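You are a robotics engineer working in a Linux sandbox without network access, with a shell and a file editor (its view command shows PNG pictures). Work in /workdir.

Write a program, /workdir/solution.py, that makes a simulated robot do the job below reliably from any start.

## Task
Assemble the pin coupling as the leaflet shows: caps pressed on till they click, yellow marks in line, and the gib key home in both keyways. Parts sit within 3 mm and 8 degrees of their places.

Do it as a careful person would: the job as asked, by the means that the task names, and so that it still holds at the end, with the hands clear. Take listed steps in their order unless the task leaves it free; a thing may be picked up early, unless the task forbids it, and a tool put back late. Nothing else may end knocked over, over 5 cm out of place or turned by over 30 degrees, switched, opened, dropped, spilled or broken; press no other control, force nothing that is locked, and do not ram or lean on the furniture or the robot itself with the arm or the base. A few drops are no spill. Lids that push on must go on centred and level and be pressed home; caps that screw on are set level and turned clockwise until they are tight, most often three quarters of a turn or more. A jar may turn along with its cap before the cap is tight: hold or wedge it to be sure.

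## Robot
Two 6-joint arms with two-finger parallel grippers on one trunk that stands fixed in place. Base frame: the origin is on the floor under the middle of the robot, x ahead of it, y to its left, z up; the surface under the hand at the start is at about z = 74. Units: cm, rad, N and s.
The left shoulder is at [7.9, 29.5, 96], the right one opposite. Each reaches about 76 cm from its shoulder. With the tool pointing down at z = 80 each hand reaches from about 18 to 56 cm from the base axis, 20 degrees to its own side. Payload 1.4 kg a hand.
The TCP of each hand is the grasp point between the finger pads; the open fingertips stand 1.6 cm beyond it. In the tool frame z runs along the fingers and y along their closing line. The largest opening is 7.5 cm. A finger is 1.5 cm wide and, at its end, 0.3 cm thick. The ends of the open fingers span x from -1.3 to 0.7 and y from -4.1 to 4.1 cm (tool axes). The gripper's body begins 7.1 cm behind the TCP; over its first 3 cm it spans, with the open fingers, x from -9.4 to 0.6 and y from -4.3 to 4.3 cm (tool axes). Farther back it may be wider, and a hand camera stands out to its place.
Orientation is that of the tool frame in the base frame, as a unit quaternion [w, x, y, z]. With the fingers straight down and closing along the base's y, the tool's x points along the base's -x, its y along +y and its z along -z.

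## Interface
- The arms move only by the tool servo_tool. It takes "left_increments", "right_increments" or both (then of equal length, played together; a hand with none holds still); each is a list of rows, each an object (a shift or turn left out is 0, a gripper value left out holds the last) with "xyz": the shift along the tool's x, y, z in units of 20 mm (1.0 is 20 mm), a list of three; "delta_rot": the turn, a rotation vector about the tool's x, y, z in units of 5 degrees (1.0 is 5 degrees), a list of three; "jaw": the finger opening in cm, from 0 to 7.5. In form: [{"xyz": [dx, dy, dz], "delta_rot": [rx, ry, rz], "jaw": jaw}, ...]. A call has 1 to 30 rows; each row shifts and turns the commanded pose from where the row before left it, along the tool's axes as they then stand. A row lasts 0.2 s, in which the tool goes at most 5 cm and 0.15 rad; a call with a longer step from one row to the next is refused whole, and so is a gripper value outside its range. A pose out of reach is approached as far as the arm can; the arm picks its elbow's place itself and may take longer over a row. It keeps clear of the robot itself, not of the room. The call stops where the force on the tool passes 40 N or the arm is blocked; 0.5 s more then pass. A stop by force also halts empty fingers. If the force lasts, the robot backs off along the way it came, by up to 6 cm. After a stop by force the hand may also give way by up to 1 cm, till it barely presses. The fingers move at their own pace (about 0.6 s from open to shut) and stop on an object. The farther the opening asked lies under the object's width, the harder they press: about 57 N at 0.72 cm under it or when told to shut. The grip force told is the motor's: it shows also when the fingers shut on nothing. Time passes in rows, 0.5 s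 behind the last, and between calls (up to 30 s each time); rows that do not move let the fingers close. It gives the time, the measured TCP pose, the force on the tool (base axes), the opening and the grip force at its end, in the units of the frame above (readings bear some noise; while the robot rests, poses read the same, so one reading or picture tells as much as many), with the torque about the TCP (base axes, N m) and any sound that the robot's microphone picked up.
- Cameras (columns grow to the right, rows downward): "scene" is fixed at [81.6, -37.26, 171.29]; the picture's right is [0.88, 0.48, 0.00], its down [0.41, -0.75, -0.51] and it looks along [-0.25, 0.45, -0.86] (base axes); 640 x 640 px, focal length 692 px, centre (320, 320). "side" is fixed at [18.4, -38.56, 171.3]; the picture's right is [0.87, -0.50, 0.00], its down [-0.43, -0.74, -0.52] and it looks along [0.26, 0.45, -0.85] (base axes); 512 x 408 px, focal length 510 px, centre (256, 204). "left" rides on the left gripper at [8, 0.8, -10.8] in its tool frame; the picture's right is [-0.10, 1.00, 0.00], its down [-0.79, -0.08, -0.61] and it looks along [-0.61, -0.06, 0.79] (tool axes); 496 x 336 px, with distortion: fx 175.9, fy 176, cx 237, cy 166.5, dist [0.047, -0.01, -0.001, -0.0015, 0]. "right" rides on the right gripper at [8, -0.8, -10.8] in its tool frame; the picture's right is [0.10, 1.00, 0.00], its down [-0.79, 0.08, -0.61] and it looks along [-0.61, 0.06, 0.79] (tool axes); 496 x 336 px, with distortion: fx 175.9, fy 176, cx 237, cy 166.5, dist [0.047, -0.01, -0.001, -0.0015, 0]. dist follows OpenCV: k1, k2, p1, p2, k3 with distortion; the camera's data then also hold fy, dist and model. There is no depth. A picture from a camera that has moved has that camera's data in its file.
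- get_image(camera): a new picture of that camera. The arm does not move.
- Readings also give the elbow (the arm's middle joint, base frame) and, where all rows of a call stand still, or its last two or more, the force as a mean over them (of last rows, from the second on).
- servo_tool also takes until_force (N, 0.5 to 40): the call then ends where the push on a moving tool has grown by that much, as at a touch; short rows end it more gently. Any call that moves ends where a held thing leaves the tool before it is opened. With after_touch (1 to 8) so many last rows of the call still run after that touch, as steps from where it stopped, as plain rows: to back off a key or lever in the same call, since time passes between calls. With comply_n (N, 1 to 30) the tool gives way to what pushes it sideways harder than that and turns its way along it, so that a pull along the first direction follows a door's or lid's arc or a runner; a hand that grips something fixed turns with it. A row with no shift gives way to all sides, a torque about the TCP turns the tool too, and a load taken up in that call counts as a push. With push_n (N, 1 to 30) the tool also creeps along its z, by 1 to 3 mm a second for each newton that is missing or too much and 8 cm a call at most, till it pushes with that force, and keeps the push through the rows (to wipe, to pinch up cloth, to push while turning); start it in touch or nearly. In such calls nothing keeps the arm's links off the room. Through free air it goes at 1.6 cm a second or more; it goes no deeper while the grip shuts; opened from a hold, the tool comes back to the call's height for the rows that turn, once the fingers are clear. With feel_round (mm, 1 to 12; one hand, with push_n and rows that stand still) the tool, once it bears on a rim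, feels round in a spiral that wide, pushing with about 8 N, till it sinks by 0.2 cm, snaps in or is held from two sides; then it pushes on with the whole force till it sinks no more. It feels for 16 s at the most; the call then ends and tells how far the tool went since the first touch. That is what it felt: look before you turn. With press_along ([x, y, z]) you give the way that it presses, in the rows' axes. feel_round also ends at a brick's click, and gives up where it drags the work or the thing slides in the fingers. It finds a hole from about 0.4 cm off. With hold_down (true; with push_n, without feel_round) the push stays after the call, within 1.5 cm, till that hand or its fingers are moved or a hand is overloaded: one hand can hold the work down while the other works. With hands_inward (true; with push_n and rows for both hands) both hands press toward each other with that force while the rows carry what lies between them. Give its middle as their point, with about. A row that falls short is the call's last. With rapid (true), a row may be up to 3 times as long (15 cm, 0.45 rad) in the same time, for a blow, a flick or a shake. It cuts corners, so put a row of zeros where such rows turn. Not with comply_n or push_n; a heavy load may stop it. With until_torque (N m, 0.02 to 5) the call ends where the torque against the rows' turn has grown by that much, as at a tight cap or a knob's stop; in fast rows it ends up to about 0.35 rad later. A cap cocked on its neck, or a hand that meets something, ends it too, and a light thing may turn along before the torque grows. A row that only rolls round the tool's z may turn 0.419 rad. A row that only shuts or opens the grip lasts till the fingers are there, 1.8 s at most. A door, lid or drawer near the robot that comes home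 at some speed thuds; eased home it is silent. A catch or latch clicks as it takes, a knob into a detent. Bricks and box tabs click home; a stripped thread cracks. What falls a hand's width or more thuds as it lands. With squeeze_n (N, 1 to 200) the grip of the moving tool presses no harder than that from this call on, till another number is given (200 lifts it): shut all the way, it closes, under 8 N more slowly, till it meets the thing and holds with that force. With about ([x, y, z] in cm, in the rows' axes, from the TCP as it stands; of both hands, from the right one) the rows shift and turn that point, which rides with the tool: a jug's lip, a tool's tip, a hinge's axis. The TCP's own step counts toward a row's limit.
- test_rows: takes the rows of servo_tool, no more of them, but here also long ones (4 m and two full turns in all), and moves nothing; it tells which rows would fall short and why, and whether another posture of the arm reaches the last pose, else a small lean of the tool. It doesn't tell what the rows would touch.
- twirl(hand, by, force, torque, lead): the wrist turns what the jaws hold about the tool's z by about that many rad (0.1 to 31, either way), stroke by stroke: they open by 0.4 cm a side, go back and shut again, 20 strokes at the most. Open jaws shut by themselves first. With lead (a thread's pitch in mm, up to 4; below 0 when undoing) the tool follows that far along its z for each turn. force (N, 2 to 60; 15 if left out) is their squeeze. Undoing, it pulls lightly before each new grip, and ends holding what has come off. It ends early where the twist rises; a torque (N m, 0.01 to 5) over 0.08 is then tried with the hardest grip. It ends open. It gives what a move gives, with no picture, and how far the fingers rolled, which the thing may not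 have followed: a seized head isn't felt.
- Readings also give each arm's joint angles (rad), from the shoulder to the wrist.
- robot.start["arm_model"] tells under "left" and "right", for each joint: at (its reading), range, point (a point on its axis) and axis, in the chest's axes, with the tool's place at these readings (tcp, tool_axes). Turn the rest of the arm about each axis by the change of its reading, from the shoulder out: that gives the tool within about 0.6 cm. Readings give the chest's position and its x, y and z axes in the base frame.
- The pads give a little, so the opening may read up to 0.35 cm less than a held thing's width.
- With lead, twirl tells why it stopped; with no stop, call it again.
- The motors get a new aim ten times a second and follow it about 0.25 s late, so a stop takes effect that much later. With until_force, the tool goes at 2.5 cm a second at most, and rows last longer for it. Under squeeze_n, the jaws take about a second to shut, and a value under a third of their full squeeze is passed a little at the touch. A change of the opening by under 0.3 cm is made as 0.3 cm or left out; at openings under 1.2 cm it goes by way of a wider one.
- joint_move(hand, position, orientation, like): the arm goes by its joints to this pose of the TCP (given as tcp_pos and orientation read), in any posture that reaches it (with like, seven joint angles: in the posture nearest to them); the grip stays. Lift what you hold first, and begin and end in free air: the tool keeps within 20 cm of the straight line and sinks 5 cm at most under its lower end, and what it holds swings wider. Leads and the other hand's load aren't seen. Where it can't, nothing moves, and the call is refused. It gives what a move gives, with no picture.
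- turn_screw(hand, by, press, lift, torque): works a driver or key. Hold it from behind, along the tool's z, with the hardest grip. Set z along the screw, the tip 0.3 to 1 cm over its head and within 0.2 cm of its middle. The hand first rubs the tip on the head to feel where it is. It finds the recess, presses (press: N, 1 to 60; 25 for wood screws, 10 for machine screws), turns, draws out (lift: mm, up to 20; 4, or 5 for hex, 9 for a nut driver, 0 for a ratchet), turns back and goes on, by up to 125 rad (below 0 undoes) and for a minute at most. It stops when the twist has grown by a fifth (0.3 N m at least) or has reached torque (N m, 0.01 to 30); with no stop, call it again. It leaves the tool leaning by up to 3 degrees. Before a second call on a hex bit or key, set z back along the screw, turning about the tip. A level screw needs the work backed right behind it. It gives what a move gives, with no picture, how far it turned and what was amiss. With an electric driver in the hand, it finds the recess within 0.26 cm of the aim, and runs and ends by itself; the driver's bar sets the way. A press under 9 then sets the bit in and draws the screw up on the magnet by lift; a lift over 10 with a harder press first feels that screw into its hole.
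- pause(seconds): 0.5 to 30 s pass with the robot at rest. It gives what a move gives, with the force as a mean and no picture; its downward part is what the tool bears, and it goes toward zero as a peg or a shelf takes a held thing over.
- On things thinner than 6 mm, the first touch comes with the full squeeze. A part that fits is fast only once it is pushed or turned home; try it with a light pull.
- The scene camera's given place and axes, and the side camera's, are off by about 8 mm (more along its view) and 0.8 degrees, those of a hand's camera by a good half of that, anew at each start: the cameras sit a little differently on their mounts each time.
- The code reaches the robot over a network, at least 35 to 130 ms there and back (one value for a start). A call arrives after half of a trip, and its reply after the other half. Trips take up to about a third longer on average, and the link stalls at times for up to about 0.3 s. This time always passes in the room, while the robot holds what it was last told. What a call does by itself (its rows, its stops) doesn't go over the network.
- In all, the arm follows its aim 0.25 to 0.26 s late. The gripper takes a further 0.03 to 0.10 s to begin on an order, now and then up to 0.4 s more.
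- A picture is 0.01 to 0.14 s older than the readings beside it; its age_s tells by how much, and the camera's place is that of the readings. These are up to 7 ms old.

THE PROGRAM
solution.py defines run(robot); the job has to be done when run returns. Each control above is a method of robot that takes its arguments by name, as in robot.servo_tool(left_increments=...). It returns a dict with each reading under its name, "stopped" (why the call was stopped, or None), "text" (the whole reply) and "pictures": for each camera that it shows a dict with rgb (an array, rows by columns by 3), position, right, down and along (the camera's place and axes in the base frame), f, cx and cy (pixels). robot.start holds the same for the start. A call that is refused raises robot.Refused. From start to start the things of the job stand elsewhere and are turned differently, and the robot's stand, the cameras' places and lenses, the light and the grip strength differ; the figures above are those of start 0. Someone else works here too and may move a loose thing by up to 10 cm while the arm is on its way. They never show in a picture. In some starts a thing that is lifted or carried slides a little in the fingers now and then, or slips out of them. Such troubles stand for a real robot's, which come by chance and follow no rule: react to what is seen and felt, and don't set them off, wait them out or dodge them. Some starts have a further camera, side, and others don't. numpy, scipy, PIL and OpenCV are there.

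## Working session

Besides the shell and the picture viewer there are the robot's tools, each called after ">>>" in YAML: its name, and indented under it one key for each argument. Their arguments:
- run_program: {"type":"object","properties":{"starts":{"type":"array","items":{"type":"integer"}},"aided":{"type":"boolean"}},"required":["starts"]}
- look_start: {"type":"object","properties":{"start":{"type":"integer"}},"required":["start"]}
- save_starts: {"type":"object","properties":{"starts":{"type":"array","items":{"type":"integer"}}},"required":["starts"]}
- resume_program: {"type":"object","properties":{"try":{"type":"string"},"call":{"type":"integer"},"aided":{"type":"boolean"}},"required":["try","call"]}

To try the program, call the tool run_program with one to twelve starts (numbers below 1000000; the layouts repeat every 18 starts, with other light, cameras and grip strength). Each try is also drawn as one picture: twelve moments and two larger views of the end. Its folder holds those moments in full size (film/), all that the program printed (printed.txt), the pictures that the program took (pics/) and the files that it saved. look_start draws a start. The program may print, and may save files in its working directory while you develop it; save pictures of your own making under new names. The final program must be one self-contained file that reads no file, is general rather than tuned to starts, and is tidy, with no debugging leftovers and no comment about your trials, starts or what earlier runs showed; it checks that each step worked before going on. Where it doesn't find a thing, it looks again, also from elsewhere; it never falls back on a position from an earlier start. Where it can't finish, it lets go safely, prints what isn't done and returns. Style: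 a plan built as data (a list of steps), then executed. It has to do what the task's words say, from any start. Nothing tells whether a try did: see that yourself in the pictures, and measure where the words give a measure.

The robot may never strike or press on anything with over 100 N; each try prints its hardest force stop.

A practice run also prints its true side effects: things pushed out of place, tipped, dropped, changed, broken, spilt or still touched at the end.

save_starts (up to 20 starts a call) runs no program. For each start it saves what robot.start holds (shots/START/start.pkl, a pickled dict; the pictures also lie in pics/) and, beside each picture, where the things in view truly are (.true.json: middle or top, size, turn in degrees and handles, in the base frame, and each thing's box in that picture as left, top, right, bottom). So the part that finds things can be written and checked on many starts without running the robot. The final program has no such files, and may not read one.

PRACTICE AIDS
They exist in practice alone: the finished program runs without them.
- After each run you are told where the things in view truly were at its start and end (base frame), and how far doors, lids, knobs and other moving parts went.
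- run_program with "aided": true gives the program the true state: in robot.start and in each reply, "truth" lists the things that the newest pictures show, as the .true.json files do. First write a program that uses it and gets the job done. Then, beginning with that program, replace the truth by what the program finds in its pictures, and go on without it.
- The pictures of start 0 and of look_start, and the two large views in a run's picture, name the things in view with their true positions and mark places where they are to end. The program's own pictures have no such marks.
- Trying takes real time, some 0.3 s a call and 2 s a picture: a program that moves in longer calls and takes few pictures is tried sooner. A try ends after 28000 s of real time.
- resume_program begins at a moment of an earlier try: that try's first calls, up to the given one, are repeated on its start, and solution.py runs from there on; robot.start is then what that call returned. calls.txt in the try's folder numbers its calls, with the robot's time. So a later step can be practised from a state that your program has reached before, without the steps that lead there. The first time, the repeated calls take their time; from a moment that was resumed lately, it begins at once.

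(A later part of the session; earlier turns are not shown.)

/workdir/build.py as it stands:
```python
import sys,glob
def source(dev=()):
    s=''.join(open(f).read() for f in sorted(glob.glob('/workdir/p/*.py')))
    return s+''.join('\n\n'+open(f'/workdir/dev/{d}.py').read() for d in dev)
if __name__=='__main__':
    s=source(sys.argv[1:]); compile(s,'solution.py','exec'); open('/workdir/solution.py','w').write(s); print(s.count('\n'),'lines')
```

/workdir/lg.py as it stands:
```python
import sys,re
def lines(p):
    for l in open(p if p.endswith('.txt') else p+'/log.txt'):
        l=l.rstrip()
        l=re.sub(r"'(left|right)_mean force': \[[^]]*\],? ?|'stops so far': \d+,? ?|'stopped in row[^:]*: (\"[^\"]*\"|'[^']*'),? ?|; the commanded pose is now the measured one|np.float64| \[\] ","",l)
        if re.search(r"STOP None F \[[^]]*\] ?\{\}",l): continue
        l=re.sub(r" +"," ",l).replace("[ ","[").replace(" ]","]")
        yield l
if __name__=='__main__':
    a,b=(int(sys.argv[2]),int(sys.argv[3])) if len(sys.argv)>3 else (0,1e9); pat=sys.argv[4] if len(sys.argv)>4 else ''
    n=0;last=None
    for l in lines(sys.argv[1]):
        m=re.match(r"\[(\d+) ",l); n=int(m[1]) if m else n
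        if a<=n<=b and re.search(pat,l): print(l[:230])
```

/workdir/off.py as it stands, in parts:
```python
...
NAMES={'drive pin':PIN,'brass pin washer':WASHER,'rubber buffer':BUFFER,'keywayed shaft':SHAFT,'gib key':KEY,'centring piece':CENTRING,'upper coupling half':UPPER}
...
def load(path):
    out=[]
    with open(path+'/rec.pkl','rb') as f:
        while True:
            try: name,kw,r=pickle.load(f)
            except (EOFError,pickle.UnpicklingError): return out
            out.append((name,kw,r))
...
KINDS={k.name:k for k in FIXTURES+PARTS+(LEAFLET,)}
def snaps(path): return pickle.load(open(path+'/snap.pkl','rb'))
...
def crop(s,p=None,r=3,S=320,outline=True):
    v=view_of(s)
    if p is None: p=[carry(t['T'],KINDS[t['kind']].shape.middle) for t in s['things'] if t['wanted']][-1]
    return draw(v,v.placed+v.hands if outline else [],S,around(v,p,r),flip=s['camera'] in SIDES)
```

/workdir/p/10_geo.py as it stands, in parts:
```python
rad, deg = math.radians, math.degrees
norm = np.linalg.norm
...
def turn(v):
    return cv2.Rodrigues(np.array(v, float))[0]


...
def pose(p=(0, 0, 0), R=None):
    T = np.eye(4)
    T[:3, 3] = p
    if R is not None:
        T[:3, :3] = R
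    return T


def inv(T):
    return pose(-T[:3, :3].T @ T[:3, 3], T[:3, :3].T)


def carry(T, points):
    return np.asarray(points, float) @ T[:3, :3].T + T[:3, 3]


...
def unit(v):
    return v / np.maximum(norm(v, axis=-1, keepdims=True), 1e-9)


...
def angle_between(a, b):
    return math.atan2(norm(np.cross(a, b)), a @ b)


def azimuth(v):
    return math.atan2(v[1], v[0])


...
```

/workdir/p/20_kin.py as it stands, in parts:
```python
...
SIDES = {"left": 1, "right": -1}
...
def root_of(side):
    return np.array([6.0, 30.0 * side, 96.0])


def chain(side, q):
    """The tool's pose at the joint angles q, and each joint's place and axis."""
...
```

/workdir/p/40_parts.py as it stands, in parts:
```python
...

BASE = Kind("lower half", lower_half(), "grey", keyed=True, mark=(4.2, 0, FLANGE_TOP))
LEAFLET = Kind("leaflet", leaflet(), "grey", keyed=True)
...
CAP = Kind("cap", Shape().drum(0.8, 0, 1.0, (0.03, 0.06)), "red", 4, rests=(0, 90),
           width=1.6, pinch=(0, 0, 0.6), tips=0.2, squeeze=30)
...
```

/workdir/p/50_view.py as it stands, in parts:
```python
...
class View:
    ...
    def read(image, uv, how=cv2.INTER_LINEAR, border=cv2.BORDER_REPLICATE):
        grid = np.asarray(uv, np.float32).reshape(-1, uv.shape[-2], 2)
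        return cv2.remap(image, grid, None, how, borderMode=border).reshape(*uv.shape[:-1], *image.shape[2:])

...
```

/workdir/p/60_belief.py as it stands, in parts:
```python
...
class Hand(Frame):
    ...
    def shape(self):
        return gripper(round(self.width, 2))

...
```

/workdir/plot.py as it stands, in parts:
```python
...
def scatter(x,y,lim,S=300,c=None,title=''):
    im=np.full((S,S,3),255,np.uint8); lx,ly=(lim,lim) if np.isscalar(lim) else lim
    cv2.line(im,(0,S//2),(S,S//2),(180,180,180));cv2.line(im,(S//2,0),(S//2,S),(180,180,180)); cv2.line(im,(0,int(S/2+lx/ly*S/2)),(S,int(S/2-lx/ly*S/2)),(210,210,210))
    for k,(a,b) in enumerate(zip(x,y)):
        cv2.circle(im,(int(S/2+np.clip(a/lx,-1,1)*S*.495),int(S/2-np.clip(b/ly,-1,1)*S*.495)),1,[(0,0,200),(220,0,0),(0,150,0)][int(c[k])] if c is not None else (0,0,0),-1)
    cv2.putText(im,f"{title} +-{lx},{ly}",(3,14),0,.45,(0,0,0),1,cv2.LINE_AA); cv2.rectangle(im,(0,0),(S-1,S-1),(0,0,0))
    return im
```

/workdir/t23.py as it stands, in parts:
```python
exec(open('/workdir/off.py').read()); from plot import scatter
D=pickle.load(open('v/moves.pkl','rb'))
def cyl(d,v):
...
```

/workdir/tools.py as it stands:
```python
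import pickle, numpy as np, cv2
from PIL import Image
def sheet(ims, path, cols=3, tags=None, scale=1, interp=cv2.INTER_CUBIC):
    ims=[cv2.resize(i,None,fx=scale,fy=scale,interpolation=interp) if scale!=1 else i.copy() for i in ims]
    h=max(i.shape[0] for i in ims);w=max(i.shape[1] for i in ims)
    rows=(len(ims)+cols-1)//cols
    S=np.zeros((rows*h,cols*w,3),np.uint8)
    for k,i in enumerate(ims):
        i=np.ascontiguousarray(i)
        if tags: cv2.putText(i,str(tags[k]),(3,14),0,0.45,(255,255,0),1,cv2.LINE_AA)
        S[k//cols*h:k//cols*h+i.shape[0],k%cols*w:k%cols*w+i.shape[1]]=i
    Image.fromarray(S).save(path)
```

```bash
cd /workdir; cat v/rp1.txt; ls runs/010*/snap.pkl; cat > t24.py <<'E'
exec(open('/workdir/off.py').read()); from plot import scatter
import glob
D=pickle.load(open('v/moves.pkl','rb'))
R_=[]
for p in sorted(glob.glob('runs/010_*/snap.pkl')):
    run=p.split('/')[1][4:]; ss=snaps(p[:-9])
    for arm in SIDES:
        side=SIDES[arm]; M=[d for d in D if d['run']==run and d['arm']==arm]; prev=None
        for s in ss:
            if s['camera']!=arm: continue
            h=s['hands'][arm]; b=[t for t in s['things'] if t['kind']=='lower half'][0]
            if not b['fit'] or norm(b['T'][:3,3]-s['T'][:3,3])>22: prev=None; continue
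            if prev:
                s0,h0,b0=prev; mv=[d for d in M if s0['n']<d['i']<s['n']]
                if len(mv)==1 and mv[0]['rows']<=2 and not mv[0]['odd'] and not mv[0]['jaw'] and h['held']:
                    k=M.index(mv[0]); off=h0['true_q']-h0['q']; mount=inv(h0['T'])@s0['T']; B=b0['T']; e=[]
                    for x,hh,bb in((s0,h0,b0),(s,h,b)):
                        cam=chain(side,hh['q']+off)[0]@mount; true=B@inv(bb['fit'][0])@x['T']; pt=carry(inv(true),carry(B,(0,0,5.2)))
                        d=carry(true,pt)-carry(cam,pt); r=unit((B[:3,3]-root_of(side))*(1,1,0)); e.append(np.array([d@r,d@np.cross(Z,r),d[2]])*10)
                    dm=(mv[0]['T1']-mv[0]['T0'])[:3,3]*10
                    R_.append(np.r_[e[1]-e[0],dm@r,dm@np.cross(Z,r),dm[2],mv[0]['q1']-mv[0]['q0'],M[k-1]['q1']-M[k-1]['q0']])
            prev=s,h,b
R_=np.array(R_); print(len(R_),1.48*np.median(abs(R_[:,:3]),0))
ims=[scatter(R_[:,3+k],R_[:,k],4,330,R_[:,12]>0,'hidden~moved %d'%k) for k in range(3)]+[scatter(R_[:,6+j],R_[:,1 if j in(0,4,5) else 0],(1,4),330,R_[:,12+j]>0,'J%d'%(j+1)) for j in (0,3,4)]
sheet(ims,'v/a.png',3)
for k in range(3):
    y=R_[:,k]; Xs=np.clip(R_[:,6:],-.4,.4); w=np.ones(len(y))
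    for _ in range(6):
        co=np.linalg.lstsq(Xs*w[:,None],y*w,rcond=None)[0]; r=y-Xs@co; w=1/np.sqrt(1+(r/(1.5*np.median(abs(r))))**2)
    print(k,(1.48*np.median(abs(r))).round(2),co)
E
python3 t24.py
```

```text
runs/010_start36 ok
runs/010_start2 ok
runs/010_start39 ok
runs/010_start2/snap.pkl
runs/010_start36/snap.pkl
runs/010_start39/snap.pkl
74 [0.79 1.4  1.13]
0 0.55 [ 1.05 -0.24 -1.06  0.03  0.74  1.59 -0.45 -0.11 -0.31 -1.08 -0.13 -0.62]
1 0.75 [-6.2   1.28  1.18  0.42 -2.57 -0.03  0.2  -0.32  1.54  2.23  1.46  0.52]
2 0.81 [-0.36  1.6  -2.2  -1.98 -0.25  0.49  0.51 -1.56  1.89  1.8  -0.34  0.38]
```

View /workdir/v/a.png

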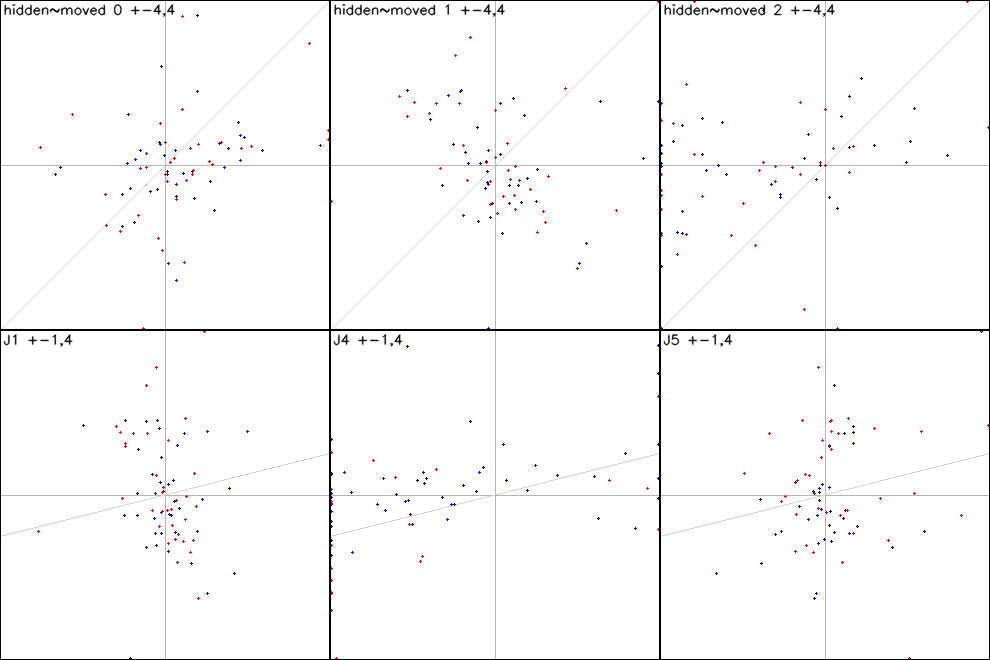

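```bash
cd /workdir; (for s in 50 16 17 13 51 47; do python3 rp.py runs/010_start$s; done > v/rp2.txt 2>&1 &) ; for s in 9 13 50; do echo == $s; python3 lg.py runs/010_start$s 0 2000 'STEP|PICK|picked|put ->|TROUBLE|SLIP|heard|since' | sed 's/STOP.*F \[[^]]*\]//; s/ grip err mm.deg//' | awk '{printf "%s%s", (/STEP/?"\n":" "), $0}' | sed 's/\[[0-9]* [0-9]*s\] //2g' | cut -c1-420; echo; done
```

```text
== 9

[24 30s] STEP centring piece PICK centring piece [65.96 39.43 73.98] left tilt 33 head 15 open 4.6 cost 0.5 picked w 3.06 F 59.9 [0.2 -0.06 -0.49 0.07 0.17 0.16] put -> [1.73 4.44]
[69 71s] STEP pin 1 PICK pin [64.4 22.34 74.] left tilt 25 head 0 open 2.4 cost 0.4 picked w 0.85 F 60.1 [-1.51 -0.08 -0.36 0.19 0.59 0.01] put -> [1.42 3.33]
[103 95s] STEP pin 2 PICK pin [35.03 0.76 74.01] left tilt 25 head -45 open 2.4 cost 0.2 picked w 0.87 F 59.9 [0.93 0. 1.66 0.08 -0.38 0.1] SLIP pin SLIP pin put -> [1.38 3.74]
[145 125s] STEP pin 3 PICK pin [69.63 32.5 73.99] left tilt 40 head 0 open 2.4 cost 0.7 picked w 0.82 F 60.6 [-0.88 -0.03 -1.09 0.01 -0.02 0.08] put -> [1.34 3.74]
[182 152s] STEP pin 4 PICK pin [44.53 41.64 73.99] left tilt 15 head 15 open 2.4 cost 0.1 picked w 0.87 F 59.8 [0.6 0.1 1.33 -0.08 -0.51 -0.16] put -> [1.39 3.57]
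[222 188s] STEP washer 1 PICK washer [49.56 16.41 76.04] left tilt 25 head -14 open 3.6 cost 0.2 picked w 2.05 F 59.8 [1.28 -0.03 1.66 -0.01 0.01 -0.] SLIP washer SLIP washer {'the left tool went since the first touch': [0.01, 0.02, -0.01]} SLIP washer SLIP washer SLIP washer SLIP washer {'the left tool went since the first touch': [-0.1, 0.03, -1.98], } put -> [1.84 2.53]
[291 246s] STEP washer 2 PICK washer [48.2 21.07 76.03] left tilt 25 head -15 open 3.6 cost 0.2 picked w 2.05 F 60.4 [0.34 -0.05 0.15 0.01 0.11 -0.2] SLIP washer put -> [1.78 3.22]
[332 274s] STEP washer 3 PICK washer [46.39 25.87 76.01] left tilt 15 head 1 open 3.6 cost 0.1 SLIP washer picked w 2.08 F 60.2 [5.14 -0.04 1.25 0.22 -0.12 0.11] put -> [1.73 2.63]
[365 302s] STEP washer 4 PICK washer [45.54 30.3 76.04] left tilt 15 head 0 open 3.6 cost 0.1 picked w 2.07 F 59.7 [0.19 -0.04 1.25 -0.03 0.9 -0.02] {'the left tool went since the first touch': [0.02, 0.01, -0.03]} {'the left tool went since the first touch': [0.02, 0.06, -0.02]} {'the left tool went since the first touch': [-0.06, 0.06, -0.29]} put -> [0.41 2.83]
[460 410s] STEP buffer 1 PICK buffer [52.49 -6.09 73.97] left tilt 25 head -45 open 3.6 cost 0.4 picked w 1.92 F 15.9 [0.48 0. 3.89 -0. 2.17 0.16] SLIP buffer SLIP buffer SLIP buffer SLIP buffer {'the left tool went since the first touch': [-0.01, -0.05, -0.65]} put -> [1.68 1.33]
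[509 464s] STEP buffer 2 PICK buffer [35.81 -11.86 73.99] left tilt 25 head -60 open 3.6 cost 0.2 SLIP buffer picked w 1.92 F 15.9 [7.25 -0.15 -1.56 -0.01 2.51 0.17] SLIP buffer {'the left tool went since the first touch': [0.11, -0.11, -2.34], } SLIP buffer put -> [1.64 2.16]
[558 520s] STEP buffer 3 PICK buffer [40.79 -20.66 73.99] right tilt 25 head 15 open 3.6 cost 0.2 picked w 1.92 F 16.5 [1.11 0.04 -1.98 -0.02 1.27 0.17] {'the right tool went since the first touch': [0.05, 0.0, 0.0]} put -> [1.62 2.48]
[598 574s] STEP buffer 4 PICK buffer [46.96 -25.32 73.98] right tilt 15 head 0 open 3.6 cost 0.1 picked w 1.92 F 16.3 [1.91 0.02 1.9 -0.01 0.41 0.07] SLIP buffer {'the right tool went since the first touch': [-0.06, -0.04, -1.99], } put -> [1.61 2.62]
[645 610s] STEP cap 1 PICK cap [62.06 -6.51 73.99] right tilt 33 head 30 open 3.0 cost 1.2 picked w 1.5 F 26.4 [0.79 0.05 1.38 -0. -1.3 -0.] {'heard': 'snap'} put -> [1.8 4.43]
[689 638s] STEP cap 2 PICK cap [67.54 -5.36 73.99] right tilt 46 head 15 open 3.0 cost 1.7 picked w 1.64 F 32.0 [0.2 -0.02 0.91 -0.04 -0.36 -0.04] put -> [1.67 4.93]
[721 662s] STEP cap 3 PICK cap [42.64 -12.36 74.02] left tilt 25 head -45 open 3.0 cost 0.8 TROUBLE no way for the left hand PICK cap [42.64 -12.36 74.02] left tilt 25 head -45 open 3.0 cost 0.8 TROUBLE no way for the left hand PICK cap [42.64 -12.36 74.02] left tilt 25 head -45 open 3.0 cost 0.8 TROUBLE no way for the left hand PICK cap [42.64 -12.36 74.02] left tilt 25 head -45 open 3.0 cost 0.8 TROUBLE no way for 
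[721 662s] STEP cap 4
[721 662s] STEP upper half PICK upper half [50.89 -15.85 73.99] right tilt 25 head 87 open 5.2 cost 0.4 picked w 3.73 F 60.1 [-0.03 -0.06 -0.29 0.06 0.52 -0.24] SLIP upper half SLIP upper half {'the right tool went since the first touch': [0.08, 0.0, -0.01]} put -> [1.76 3.16]
[767 726s] STEP shaft PICK shaft [42.54 10.44 74.01] left tilt -5 head 31 open 3.4 cost 0.6 picked w 4.0 F 0.1 None PICK shaft [42.54 10.45 74.01] left tilt 25 head -112 open 3.4 cost 0.5 picked w 1.92 F 59.8 [-1.17 -1. -0.16 -0. 0.01 -0.36] put -> [1.53 1.65]
[800 769s] STEP gib key PICK gib key [59.11 29.34 74.51] left tilt 23 head -72 open 2.0 cost 0.5 TROUBLE the gib key isn't where it was PICK gib key [59.07 29.28 74.57] left tilt 23 head -79 open 2.0 cost 0.6 picked w 0.49 F 60.3 [0.06 1.73 2. 0.7 0.03 -0.66] put -> [1.56 2.27] PICK gib key [38.24 23.89 74.67] right tilt 40 head -270 open 2.0 cost 0.8 TROUBLE no way for the right hand PICK gib key [38.24 23.89 74.67]

== 13

[24 30s] STEP centring piece PICK centring piece [65.21 16.9 73.95] left tilt 33 head -15 open 4.6 cost 0.5 picked w 3.08 F 60.1 [0.09 -0.07 -0.25 0.09 0.08 -0.08] put -> [1.66 4.37]
[69 78s] STEP pin 1 PICK pin [43.14 -2.85 74.01] right tilt 25 head 30 open 2.4 cost 0.2 picked w 0.84 F 60.2 [0.19 0.17 -0.53 0.01 -1.54 0.21] put -> [1.4 3.21]
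[111 113s] STEP pin 2 PICK pin [31.46 6.3 74.01] left tilt 25 head -45 open 2.4 cost 0.2 picked w 0.84 F 60.1 [1.12 0. 0.57 0.04 -0.65 -0.13] put -> [1.39 3.38]
[155 153s] STEP pin 3 PICK pin [33.36 15.4 74.02] right tilt 15 head 60 open 2.4 cost 0.2 picked w 0.84 F 59.3 [-0.28 -0.03 -1.54 -0.01 -0.06 0.16] put -> [1.41 3.13]
[201 192s] STEP pin 4 PICK pin [46.76 10.93 74.] left tilt 15 head -30 open 2.4 cost 0.1 picked w 0.84 F 60.2 [1.84 0.03 1.23 -0.05 -0.32 -0.05] put -> [1.31 3.36]
[242 229s] STEP washer 1 PICK washer [49.55 18.2 76.02] left tilt 25 head -16 open 3.6 cost 0.2 picked w 2.05 F 60.1 [0.79 0.01 1.39 -0.03 0.77 -0.21] SLIP washer SLIP washer SLIP washer SLIP washer put -> [1.79 2.81]
[284 262s] STEP washer 2 PICK washer [49.65 23. 76.02] left tilt 25 head -16 open 3.6 cost 0.2 picked w 2.05 F 60.1 [0.71 -0.01 -0.22 -0.02 0.02 0.06] put -> [1.74 2.4]
[318 290s] STEP washer 3 PICK washer [49.77 27.79 75.98] left tilt 25 head -1 open 3.6 cost 0.2 picked w 2.05 F 60.0 [-0.22 -0.03 0.84 -0. -0.52 -0.06] SLIP washer {'the left tool went since the first touch': [0.02, -0.01, 0.0]} put -> [1.72 2.86]
[366 346s] STEP washer 4 PICK washer [49.82 32.66 75.98] left tilt 15 head -1 open 3.6 cost 0.1 picked w 2.05 F 60.0 [5.11 0.02 3.32 -0.01 -0.47 -0.18] put -> [1.73 2.16]
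[407 377s] STEP buffer 1 PICK buffer [34.21 -7.42 73.99] right tilt 25 head 45 open 3.6 cost 0.2 picked w 1.94 F 16.5 [2.2 -0.03 0.71 -0.01 1.27 -0.01] {'the right tool went since the first touch': [-0.02, -0.02, -0.32]} put -> [1.68 1.32]
[457 439s] STEP buffer 2 PICK buffer [31.05 0.12 73.99] left tilt 25 head -45 open 3.6 cost 0.2 SLIP buffer picked w 1.94 F 16.3 [6.46 -0.08 -1. 0.09 4.87 -0.36] SLIP buffer {'the left tool went since the first touch': [-0.09, 0.12, -0.93], } SLIP buffer SLIP buffer put -> [1.33 3.9]
[527 496s] STEP buffer 3 PICK buffer [42.91 -36.49 73.99] right tilt 15 head -15 open 3.6 cost 0.1 picked w 1.9 F 16.6 [-0.09 -0.01 0.38 -0. 0.51 0.09] TROUBLE no way for the right hand SLIP buffer {'heard': 'thud'} {'heard': 'thud, thud'} put -> [0.27 3.12] PICK buffer [28. 0. 74.] right tilt 15 head 61 open 3.6 cost 0.1 TROUBLE the buffer isn't where it was PICK buffer [41.63 -44.85 74.] right tilt 15 head -30 open
[591 562s] STEP buffer 4
[591 562s] STEP cap 1 PICK cap [66.76 -11.44 73.97] right tilt 40 head 15 open 3.0 cost 1.5 picked w 1.52 F 26.6 [0.18 0.04 0.49 0.01 -1.68 0.01] {'the right tool went since the first touch': [3.01, 1.74, -4.07], } put -> [0.21 3.53]
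[626 596s] STEP cap 2 PICK cap [33.49 10.44 74.05] left tilt 25 head -30 open 3.0 cost 0.8 picked w 1.52 F 30.3 [0.69 0.05 -0.15 -0.02 -0.15 -0.01] put -> [1.6 4.3]
[661 629s] STEP cap 3 PICK cap [35.07 -22.58 74.01] right tilt 15 head 15 open 3.0 cost 0.8 picked w 1.48 F 28.1 [2.68 0.04 -0.73 0.01 -0.65 -0.02] SLIP cap {'heard': 'snap'} put -> [1.75 4.03]
[708 665s] STEP cap 4 PICK cap [49.43 -29.3 74.] right tilt 25 head 0 open 3.0 cost 0.9 picked w 1.48 F 29.5 [0.09 0.03 1.53 -0. -0.94 0.08] {'heard': 'snap'} put -> [1.78 4.42]
[742 696s] STEP upper half PICK upper half [60.71 -36.97 73.95] right tilt 46 head -83 open 5.2 cost 1.6 picked w 3.72 F 59.6 [-0.02 0.83 -2.18 0.5 -0.04 -0.4] put -> [1.7 3.81]
[787 741s] STEP shaft PICK shaft [50.42 46.08 73.99] left tilt 25 head -257 open 3.4 cost 0.5 picked w 4.03 F 0.0 None PICK shaft [50.4 46.08 73.99] left tilt 25 head 30 open 3.4 cost 0.2 picked w 1.94 F 60.2 [-0.93 0.63 0.75 -0.2 0.04 -0.24]
[807 764s] STEP gib key

== 50

[24 31s] STEP centring piece PICK centring piece [67.98 3.85 73.97] left tilt 46 head -30 open 4.6 cost 1.1 picked w 3.06 F 54.1 [0.12 0.05 -0.53 0.03 0.34 -0.24] TROUBLE the centring piece left the fingers PICK centring piece [68.52 5.27 74.01] left tilt 46 head -15 open 4.6 cost 1.1 TROUBLE the centring piece isn't where it was TROUBLE no centring piece could be put in
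[92 129s] STEP pin 1 PICK pin [39.35 -9.05 74.] right tilt 15 head 30 open 2.4 cost 0.1 picked w 0.87 F 54.6 [0.24 0.02 0.7 0.03 0.09 -0.03] put -> [1.37 3.56]
[134 164s] STEP pin 2 PICK pin [40.8 8.84 74.] right tilt 25 head 45 open 2.4 cost 0.2 TROUBLE the pin isn't where it was PICK pin [34.58 4.78 74.02] right tilt 25 head 45 open 2.4 cost 0.2 TROUBLE the pin isn't where it was PICK pin [31.58 26.1 74.] left tilt 25 head -30 open 2.4 cost 0.4 picked w 0.84 F 53.7 [-1.14 0.02 -0.84 -0.11 -0.54 0.01] put -> [1.4 3.05]
[188 222s] STEP pin 3 PICK pin [40.78 8.86 74.] right tilt 15 head 45 open 2.4 cost 0.2 picked w 0.84 F 54.4 [-0.22 0.03 1.04 -0.05 -0.05 -0.08] put -> [1.41 3.58]
[222 254s] STEP pin 4 PICK pin [34.58 4.78 74.01] right tilt 15 head 45 open 2.4 cost 0.1 TROUBLE the pin isn't where it was PICK pin [34.58 4.77 74.] right tilt 15 head 45 open 2.4 cost 0.1 picked w 0.87 F 54.2 [-0.43 0.05 1.01 -0.02 0. -0.15] put -> [1.4 3.66]
[321 376s] STEP washer 1 PICK washer [48.96 19.62 75.98] left tilt 33 head -14 open 3.6 cost 0.4 picked w 2.07 F 53.6 [-0.57 -0. -0.42 -0.02 -0.12 0.06] put -> [1.76 2.95]
[365 414s] STEP washer 2 PICK washer [48.83 24.64 75.99] left tilt 25 head -14 open 3.6 cost 0.2 picked w 2.07 F 54.4 [0.55 -0.01 1.65 -0.01 0.52 0.02] SLIP washer put -> [1.78 2.29]
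[397 442s] STEP washer 3 PICK washer [48.73 29.45 75.99] left tilt 25 head 1 open 3.6 cost 0.2 picked w 2.07 F 54.3 [-0.29 0.01 0.92 -0. -0.13 0.1] SLIP washer put -> [1.83 2.63]
[438 473s] STEP washer 4 PICK washer [48.64 34.29 75.96] left tilt 25 head 1 open 3.6 cost 0.2 picked w 2.07 F 54.0 [-0.76 -0. -0.49 0. -0.16 -0.29] SLIP washer SLIP washer put -> [1.83 2.36]
[479 506s] STEP buffer 1 PICK buffer [41.57 -13.31 73.99] right tilt 25 head 30 open 3.6 cost 0.2 TROUBLE the buffer isn't where it was PICK buffer [53.33 -49.56 73.99] right tilt 25 head -30 open 3.6 cost 0.2 picked w 1.92 F 16.2 [1.65 -0.03 0.63 0. 2.52 -0.02] SLIP buffer SLIP buffer SLIP buffer SLIP buffer SLIP buffer {'the right tool went since the first touch': [0.16, -0.06, -0.47], } SLIP buffer SLIP buffer SLI
[547 576s] STEP buffer 2 PICK buffer [39.77 -14.25 73.99] right tilt 25 head 30 open 3.6 cost 0.2 TROUBLE the buffer isn't where it was PICK buffer [41.55 -13.31 74.] right tilt 25 head 30 open 3.6 cost 0.2 picked w 1.92 F 16.7 [1.17 -0.04 0.35 -0. 2.4 -0.01] SLIP buffer SLIP buffer {'the right tool went since the first touch': [0.51, 0.32, -0.56], } {'the right tool went since the first touch': [-0.27, -0.14, -0.9],
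[619 650s] STEP buffer 3 PICK buffer [36.36 -17.36 73.99] right tilt 15 head 30 open 3.6 cost 0.1 picked w 1.95 F 16.8 [1.87 -0.04 0.06 0.01 0.54 0.] SLIP buffer SLIP buffer SLIP buffer {'the right tool went since the first touch': [-0.15, 0.08, -1.65], } put -> [1.63 2.28]
[666 698s] STEP buffer 4 PICK buffer [68.72 -16.18 73.98] right tilt 40 head 15 open 3.6 cost 0.7 picked w 1.89 F 16.2 [0.01 -0.11 -1.12 0.01 2.03 0.09] {'the right tool went since the first touch': [-0.33, 0.01, -0.46], } put -> [1.65 1.99]
[706 743s] STEP cap 1 PICK cap [55.07 -21.63 74.01] right tilt 25 head 15 open 3.0 cost 0.8 picked w 1.53 F 26.3 [-0.17 0.01 -0.4 0.01 -0.13 0.03] {'heard': 'snap', } put -> [1.78 4.46]
[738 768s] STEP cap 2 PICK cap [59.2 -24.76 74.] right tilt 25 head 15 open 3.0 cost 0.9 picked w 1.5 F 25.9 [0.26 0.05 0.61 0.01 -0.32 -0.05] SLIP cap put -> [1.76 4.43]
[773 794s] STEP cap 3 PICK cap [29.87 -12.37 74.05] right tilt 15 head 45 open 3.0 cost 0.6 picked w 1.5 F 26.2 [0.82 0.12 -0.22 -0.03 -0.9 0.1] {'heard': 'snap', } put -> [1.95 4.5]
[814 823s] STEP cap 4 PICK cap [37.5 -26.23 74.03] right tilt 15 head 15 open 3.0 cost 0.7 picked w 1.5 F 26.3 [-0.43 -0.02 0.38 0.02 0.06 0.37] {'heard': 'snap', } put -> [1.94 4.62]
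[855 853s] STEP upper half PICK upper half [56.34 -36.04 73.97] right tilt 25 head -67 open 5.2 cost 0.4 picked w 3.75 F 53.6 [0.15 0.92 -1.24 0.15 -0.12 0.05] SLIP upper half SLIP upper half put -> [0.94 3.5]
[900 896s] STEP shaft PICK shaft [67.57 22.48 73.98] left tilt 33 head -31 open 3.4 cost 0.8 picked w 3.96 F 0.0 None PICK shaft [67.57 22.48 73.98] left tilt 33 head -12 open 3.4 cost 0.5 picked w 1.92 F 53.9 [0.32 0.56 -0.69 0.84 -1.07 -0.3] put -> [0.78 3.16] PICK shaft [40.43 -8. 74.1] right tilt 25 head -15 open 3.4 cost 0.3 TROUBLE no way for the right hand PICK shaft [40.43 -8. 74.1] right tilt 25 head -15 ope
[940 946s] STEP gib key TROUBLE no gib key could be put in
```

```bash
cd /workdir; cat v/rp1.txt v/rp2.txt; cat > t25.py <<'E'
exec(open('/workdir/off.py').read())
NAMES['red retaining cap']=CAP
def errors(path):
    ss=snaps(path); out=[]
    b=[t for t in ss[-1]['things'] if t['kind']=='lower half'][0]['T']
    cs=[np.array(t['centre']) for s in ss for t in s['truth'] or [] if t['name'] in('centring piece','upper coupling half') and 79.6<t['centre'][2]<82 and norm(np.array(t['centre'])[:2]-b[:2,3])<2.5]
    B=pose(np.r_[np.median(cs,0)[:2].round(),74],turn(math.pi*Z))
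    for s in ss:
        b=[t for t in s['things'] if t['kind']=='lower half'][0]['T']; M=B@inv(b)
        for t in s['things']:
            if t['state']=='held':
                k=KINDS[t['kind']]; p=carry(M@t['T'],k.shape.middle)
                c=[x for x in s['truth'] or [] if NAMES.get(x['name']) is k]
                if c:
                    x=min(c,key=lambda x:norm(p-x['centre']))
                    if norm(p-x['centre'])<2.5: out.append((s,t,x,(p-x['centre'])*10,norm(p-carry(B,(0,0,6))),M))
    return out
if __name__=='__main__':
    a,b=map(int,sys.argv[2:4])
    for s,t,x,e,d,M in errors(sys.argv[1]):
        if a<=s['n']<=b: print(s['n'],s['camera'][0],t['kind'],x['centre'],'tilt',x['tilt'],round(deg(angle_between(t['T'][:3,2],Z)),1),'yaw',x['yaw'],round(deg(azimuth((M@t['T'])[:3,1]))),'err',e.round(1),t['fit'] and round(t['fit'][1],2))
E
python3 t25.py runs/010_start36 38 105 | awk 'NR%2==0'
```

```text
runs/010_start36 ok
runs/010_start2 ok
runs/010_start39 ok
runs/010_start41 ok
41 l centring piece [50.7, 9.2, 82.3] tilt 1 0.8 yaw 94.0 60 err [ 1.1 -0.5  0.5] 0.68
44 l centring piece [50.8, 9.0, 81.2] tilt 1 0.6 yaw 94.0 60 err [-0.2  0.7  0.6] 0.66
47 l centring piece [50.9, 9.0, 80.7] tilt 1 0.5 yaw 94.0 60 err [0.4 0.4 2.4] 0.66
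50 l centring piece [50.9, 9.1, 80.4] tilt 2 0.5 yaw 95.0 60 err [-1.3  0.3  0.9] 0.66
53 l centring piece [51.2, 9.0, 80.7] tilt 2 0.1 yaw 94.0 60 err [-0.7  0.2  0.7] 0.67
56 l centring piece [50.9, 9.1, 80.3] tilt 2 0.2 yaw 95.0 60 err [-0.3  0.4  1.5] 0.66
59 l centring piece [51.1, 9.0, 80.6] tilt 2 0.2 yaw 94.0 60 err [-0.1 -0.1  0.9] 0.67
62 l centring piece [51.0, 9.0, 79.9] tilt 2 0.7 yaw 95.0 60 err [-0.3  0.3  1. ] 0.65
65 l centring piece [51.0, 9.0, 79.9] tilt 2 0.8 yaw 94.0 59 err [-0.1  0.3  0.9] 0.65
69 l centring piece [50.9, 9.1, 80.4] tilt 2 0.4 yaw 95.0 60 err [-0.3  0.2  1.1] 0.67
72 l centring piece [51.1, 8.9, 80.5] tilt 2 0.2 yaw 95.0 60 err [-0.9  0.5  1.1] 0.68
75 l centring piece [51.3, 8.8, 80.3] tilt 3 0.3 yaw 95.0 60 err [-0.6  0.3  0.7] 0.67
78 l centring piece [51.4, 8.8, 80.3] tilt 6 3.4 yaw 95.0 60 err [-0.8  0.2  0.4] 0.65
82 l centring piece [50.0, 9.4, 80.3] tilt 1 2.3 yaw 95.0 60 err [-0.1 -0.2  1.7] 0.68
85 l centring piece [50.5, 9.2, 80.3] tilt 1 1.8 yaw 95.0 60 err [-1.1  0.8  1.3] 0.69
88 l centring piece [50.5, 9.2, 80.3] tilt 1 1.5 yaw 95.0 60 err [-0.8  0.8  1.4] 0.69
91 l centring piece [50.5, 9.2, 80.3] tilt 1 1.5 yaw 95.0 60 err [-0.8  0.7  1.3] 0.69
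94 l centring piece [50.5, 9.2, 80.3] tilt 1 1.5 yaw 95.0 60 err [-0.7  0.6  1.3] 0.69
97 l centring piece [50.5, 9.2, 80.3] tilt 1 1.2 yaw 95.0 60 err [-0.4  0.5  1.2] 0.69
100 l centring piece [51.0, 9.0, 80.0] tilt 4 2.1 yaw 95.0 60 err [ 0.4 -0.1  0.6] 0.6
103 l centring piece [51.1, 9.0, 79.9] tilt 2 1.2 yaw 95.0 60 err [ 0.  -0.4  1. ] 0.57
```

```bash
cd /workdir; python3 lg.py runs/010_start9 460 558 | cut -c1-170 | sed 's/low:[0-9./]* *//g; s/sig \[[^]]*\]//' ; ls runs/010*/snap.pkl
```

```text
[460 410s] obs off [-0.12 0.29 -0.39] lean 0.0  was:0.28/2 | pin:0.28/2
[460 410s] put -> [0.41 2.83]
[460 410s] STEP buffer 1
[460 410s] PICK buffer [52.49 -6.09 73.97] left tilt 25 head -45 open 3.6 cost 0.4
[463 417s] confirm [52.48 -6.09 73.97] rate 0.82 sur 4.4 
[465 418s] confirm [52.48 -6.1 73.97] rate 0.8 sur 4.0 
[476 425s] picked w 1.92 F 15.9 grip err mm/deg [0.48 0. 3.89 -0. 2.17 0.16]
[476 425s] PUT buffer [53.73 6.35 80.1] 2.3
[478 433s] watch from [0.8 -27.04 9.47] tilt 27 head 14
[480 433s] obs off [-4.59 -4.63 36.39] lean 3.1  pin:0.49/0 buf:0.67/5 | pin:0.32/1 buf:0.70/7
[483 434s] obs off [-2.91 -1.29 30.27] lean 1.6  pin:0.48/0 buf:0.61/3 | pin:0.28/0 buf:0.93/3
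[486 435s] obs off [-1.1 -1.03 25.99] lean 1.2  pin:0.41/0 buf:0.58/3 | pin:0.27/0 buf:0.89/2
[488 436s] SLIP buffer
[489 436s] obs off [-1.37 -1.13 25.64] lean 2.9  pin:0.44/0 buf:0.64/2 | pin:0.27/0 buf:0.91/6
[492 437s] obs off [-1.72 -1.29 24.37] lean 0.2  pin:0.44/0 buf:0.49/1 | buf:0.94/1
[494 439s] SLIP buffer
[495 439s] obs off [-0.71 -1.32 25.4] lean 1.0  pin:0.46/0 buf:0.63/2 | pin:0.26/0 buf:0.94/7
[497 440s] SLIP buffer
[498 440s] obs off [0.2 -0.41 27.97] lean 0.4  pin:0.49/0 buf:0.59/1 | pin:0.28/0 buf:0.91/5
[499 443s] STOP stopped in row 9 (left hand): force F [-2.2 1.2 -0.3]{}
[500 443s] SLIP buffer
[501 443s] obs off [0.52 1.34 14.] lean 1.2  pin:0.50/1 buf:0.63/3 | buf:0.94/3
[502 461s] STOP None F [-6. 4.3 8.2]{'the left tool went since the first touch': [-0.01, -0.05, -0.65]}
[504 461s] obs off [0.68 0.45 1.04] lean 2.5  buf:0.57/3 | 
[509 464s] obs off [0.02 -0.07 0.17] lean 0.1  pin:0.32/1 buf:0.68/2 | buf:0.92/0
[509 464s] put -> [1.68 1.33]
[509 464s] STEP buffer 2
[509 464s] PICK buffer [35.81 -11.86 73.99] left tilt 25 head -60 open 3.6 cost 0.2
[511 471s] confirm [35.8 -11.87 73.99] rate 0.85 sur 13.0 
[513 473s] confirm [35.8 -11.87 73.99] rate 0.79 sur 5.5 
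[524 481s] SLIP buffer
[524 481s] picked w 1.92 F 15.9 grip err mm/deg [7.25 -0.15 -1.56 -0.01 2.51 0.17]
[524 481s] PUT buffer [53.7 1.49 80.11] 2.3
[527 491s] watch from [1.27 -25.37 14.54] tilt 27 head -31
[529 491s] obs off [1. 0.22 33.28] lean 1.0  pin:0.42/0 buf:0.69/0 | pin:0.48/0
[532 492s] obs off [-0.73 -1.94 31.41] lean 1.0  pin:0.40/0 buf:0.62/0 | pin:0.46/0
[535 493s] obs off [-1.45 -2.12 29.93] lean 0.2  pin:0.34/0 buf:0.59/1 | pin:0.49/0 buf:0.25/2
[538 494s] obs off [-1.09 -0.63 29.02] lean 0.1  pin:0.33/0 buf:0.58/1 | pin:0.43/0 buf:0.26/2
[541 496s] obs off [-1.65 -0.44 26.49] lean 0.6  pin:0.31/0 buf:0.64/1 | pin:0.47/1 buf:0.26/3
[544 497s] obs off [-1.58 0.88 22.41] lean 0.5  pin:0.41/0 buf:0.65/0 | pin:0.48/0
[547 498s] SLIP buffer
[547 498s] obs off [-3.16 1.96 29.71] lean 9.7  pin:0.27/0 buf:0.64/1 | pin:0.49/0 buf:0.39/6
[548 501s] STOP stopped in row 8 (left hand): force F [3.9 -1.6 4.6]{}
[550 501s] obs off [-0.96 0.58 24.84] lean 7.7  pin:0.29/1 buf:0.54/0 | pin:0.29/0 buf:0.60/13
[551 516s] STOP stopped in row 3 (left hand): it sank and bears again, or is held from two sides F [0.6 0.2 0.5]{'the left tool went since the first touch': [0.11, -0.11,
[553 516s] SLIP buffer
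[553 516s] obs off [-1.11 0.31 -0.46] lean 11.5  buf:0.50/1 | buf:0.74/1
[558 520s] obs off [-0.16 -0.09 -0.47] lean 0.0  pin:0.40/0 buf:0.63/2 | pin:0.55/2 buf:0.59/1
[558 520s] put -> [1.64 2.16]
[558 520s] STEP buffer 3
[558 520s] PICK buffer [40.79 -20.66 73.99] right tilt 25 head 15 open 3.6 cost 0.2
runs/010_start2/snap.pkl
runs/010_start36/snap.pkl
runs/010_start39/snap.pkl
runs/010_start41/snap.pkl
runs/010_start43/snap.pkl
```

```bash
cd /workdir; cat > t26.py <<'E'
exec(open('/workdir/off.py').read())
run,kind,r=sys.argv[1],sys.argv[2],float(sys.argv[3]); N=int(sys.argv[4]); lo,hi=(map(int,sys.argv[5:7]) if len(sys.argv)>6 else (0,1e9))
ss=[(s,t) for s in snaps('runs/'+run) if lo<=s['n']<=hi and s['camera'] in SIDES for t in [t for t in s['things'] if t['kind']==kind and t['wanted']][:1]]
ss=[ss[i] for i in np.unique(np.linspace(0,len(ss)-1,N).astype(int))]
ims=[];tags=[]
for s,t in ss:
    for o in (False,True): ims.append(crop(s,carry(t['T'],KINDS[kind].shape.middle),r,200,outline=o)); tags.append(f"{s['n']} {s['camera'][0]} {t['fit'] and round(t['fit'][1],2)}"*(not o))
sheet(ims,'v/a.png',8,tags)
E
python3 lg.py runs/010_start41 0 600 'STEP' | tr '\n' ' '; python3 t26.py 010_start41 buffer 2.5 16
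```

```text
[24 28s] STEP centring piece [68 71s] STEP pin 1 [111 106s] STEP pin 2 [158 160s] STEP pin 3 [158 160s] STEP pin 4 [158 160s] STEP washer 1 [199 202s] STEP washer 2 [241 234s] STEP washer 3 [241 234s] STEP washer 4 [241 234s] STEP buffer 1 [278 286s] STEP buffer 2 [278 286s] STEP buffer 3 [278 286s] STEP buffer 4 [278 286s] STEP cap 1 [323 323s] STEP cap 2 [369 359s] STEP cap 3 [369 359s] STEP cap 4 [369 359s] STEP upper half [410 392s] STEP shaft [459 454s] STEP gib key 
```

View /workdir/v/a.png

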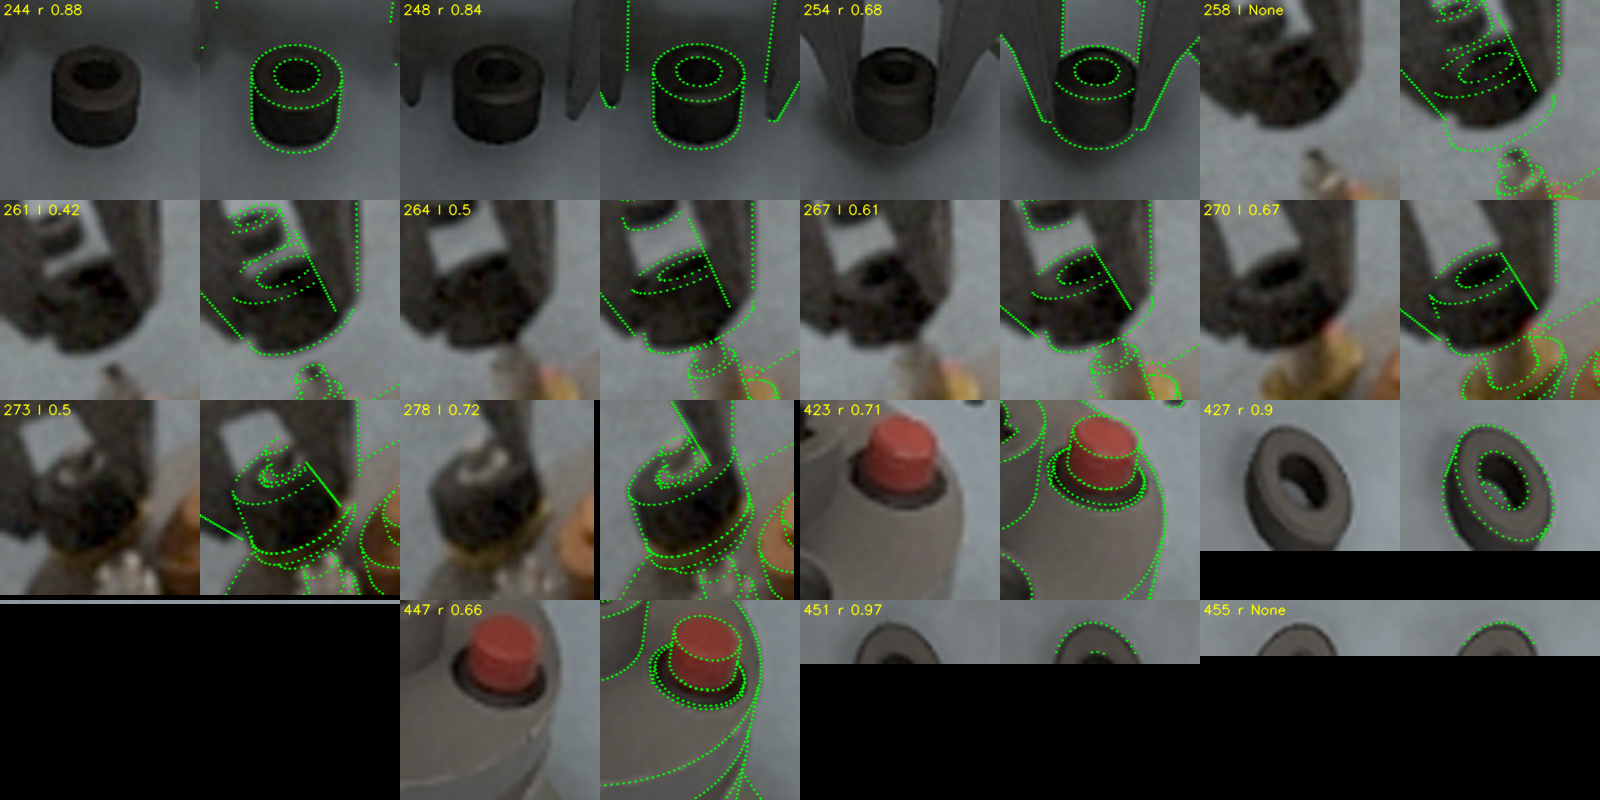

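```bash
cd /workdir; cat t15.py dimfit.py; cat v/rp1.txt v/rp2.txt
```

```text
exec(open('/workdir/off.py').read()); exec(open('/workdir/dimfit.py').read())
import glob
SN={p:snaps(p) for p in sorted(glob.glob('runs/008_*'))}
def groups_of(kind,states,far=19,most=6):
    G=[]
    for p,ss in SN.items():
        by={}
        for s in ss:
            for t in s['things']:
                if t['kind']==kind and t['state'] in states and t['wanted'] and s['camera'] in SIDES and norm(t['T'][:3,3]-s['T'][:3,3])<far and t['fit']:
                    v=view_of(s); sh=KINDS[kind].shape; bl=v.before(sh,t['T'],[x for x in v.placed+v.hands if not np.allclose(x[1],t['T'])])
                    key=(t['id'],round(t['T'][2,3]/2)) if t['state']!='held' else (t['id'],s['n']//2)
                    by.setdefault(key,[t['T'],[]])[1].append((v,bl))
        G+=list(by.values())[:most]
    return G
def mk(d):
    shape=Shape().drum(d['r0'],0,d['z1'],(d['b0'],0)).drum(.8,d['z1'],d['z2'],(.03,.04))
    return shape.drum(d['r1'],d['z2'],d['z3'],(0,d['b1'])).drum(d['r2'],d['z3'],4.5,(0,d['b2']))
d0=dict(r0=.5,z1=1.3,z2=1.75,z3=3.8,r1=.5,r2=.35,b0=.1,b1=.1,b2=.1)
if __name__=='__main__':
  G=[g for g in groups_of('pin',['loose']) if g[0][2,3]<75]
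  d,out=dimfit(mk,d0,list(d0),G,thing_sigma=(1,1,.1,.3,.3,10))
  G=groups_of('pin',['held'],40)
  d,out2=dimfit(mk,d0,list(d0),G,thing_sigma=(1,1,1,3,3,10))
  ims=[]
  for v,T,bl in out[::3][:6]+out2[::3][:6]:
    ims+=[draw(v,[(mk(d),T)],380,around(v,carry(T,(0,0,2.2)),2.8),True,bl),draw(v,[],380,around(v,carry(T,(0,0,2.2)),2.8),True)]
  sheet(ims[:20],'v/a.png',5)
from scipy.spatial import cKDTree
def dimfit(make,dims,free,groups,cam_sigma=(.15,.15,.15,.2,.2,.2),iters=(4,3,2,1.5,1.2,1.2),thing_sigma=(2,2,.005,.05,.05,10),quiet=False):
    """groups: list of [T, [(view, blockers)]]; per group one pose, per view one camera correction"""
    dims=dict(dims); nf=len(free); nv=sum(len(g[1]) for g in groups); N=nf+6*len(groups)+6*nv
    cs=np.linalg.inv(spread_of(*cam_sigma)); ts=np.linalg.inv(spread_of(*thing_sigma))
    T0=[g[0].copy() for g in groups]; C=[np.zeros(6) for _ in range(nv)]; Tt=[np.zeros(6) for g in groups]
    for R in iters:
      for rep in range(2):
        sh=make(dims); pert=[make({**dims,k:dims[k]+1e-4}) for k in free]
        H=np.zeros((N,N)); g=np.zeros(N); iv=0; ss=0; n=0
        for ig,(T,vs) in enumerate(groups):
            a=nf+6*ig; H[a:a+6,a:a+6]+=ts; g[a:a+6]-=ts@Tt[ig]
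            for v,bl in vs:
                b=nf+6*len(groups)+6*iv; H[b:b+6,b:b+6]+=cs; g[b:b+6]-=cs@C[iv]
                Tw=T0[ig]@twist(Tt[ig]); Tv=v.frame.T@twist(C[iv])@inv(v.frame.T)@Tw
                l=v.outline(sh,Tv,bl); iv+=1
                if len(l.uv)<8: continue
                off,con=v.nearest_edges(l,R); J=np.zeros((len(off),N))
                F=np.einsum('nk,nkj->nj',l.normals,v.flow(Tv,l.points)); J[:,a:a+6]=F; J[:,b:b+6]=F@adjoint(inv(Tv)@v.frame.T)
                step=max(1.5/v.scale(Tv[:3,3]),.06)
                for j,ps in enumerate(pert):
                    P2=ps.edges(carry(inv(Tv),v.eye),step)[0]; dd,ii=cKDTree(P2).query(l.points); P2=np.where((dd<1e-3)[:,None],P2[ii],l.points)
                    J[:,j]=((v.pixels(carry(Tv,P2))-l.uv)*l.normals).sum(1)/1e-4
                w=l.weights*np.minimum(con/10,1)**2/(1+(off/(.4*R))**2); ss+=(w*off**2).sum(); n+=w.sum()
                w=w*2/math.sqrt(len(w))/EDGE_NOISE**2
                H+=J.T@(J*w[:,None]); g+=J.T@(w*off)
        H[:nf,:nf]+=4*np.eye(nf); d=np.linalg.solve(H,g)
        for j,k in enumerate(free): dims[k]+=d[j]
        for i in range(len(groups)): Tt[i]+=d[nf+6*i:][:6]
        for i in range(nv): C[i]+=d[nf+6*len(groups)+6*i:][:6]
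    sd=np.sqrt(np.diag(np.linalg.inv(H)))
    if not quiet: print(' '.join(f'{k}={dims[k]:.3f}({sd[j]:.3f})' for j,k in enumerate(free)),'rms',round(math.sqrt(ss/n),3),'views',nv)
    out=[];iv=0
    for ig,(T,vs) in enumerate(groups):
        Tw=T0[ig]@twist(Tt[ig]); groups[ig][0]=Tw
        for v,bl in vs: out.append((v,v.frame.T@twist(C[iv])@inv(v.frame.T)@Tw,bl)); iv+=1
    return dims,out
runs/010_start36 ok
runs/010_start2 ok
runs/010_start39 ok
runs/010_start41 ok
runs/010_start43 ok
```

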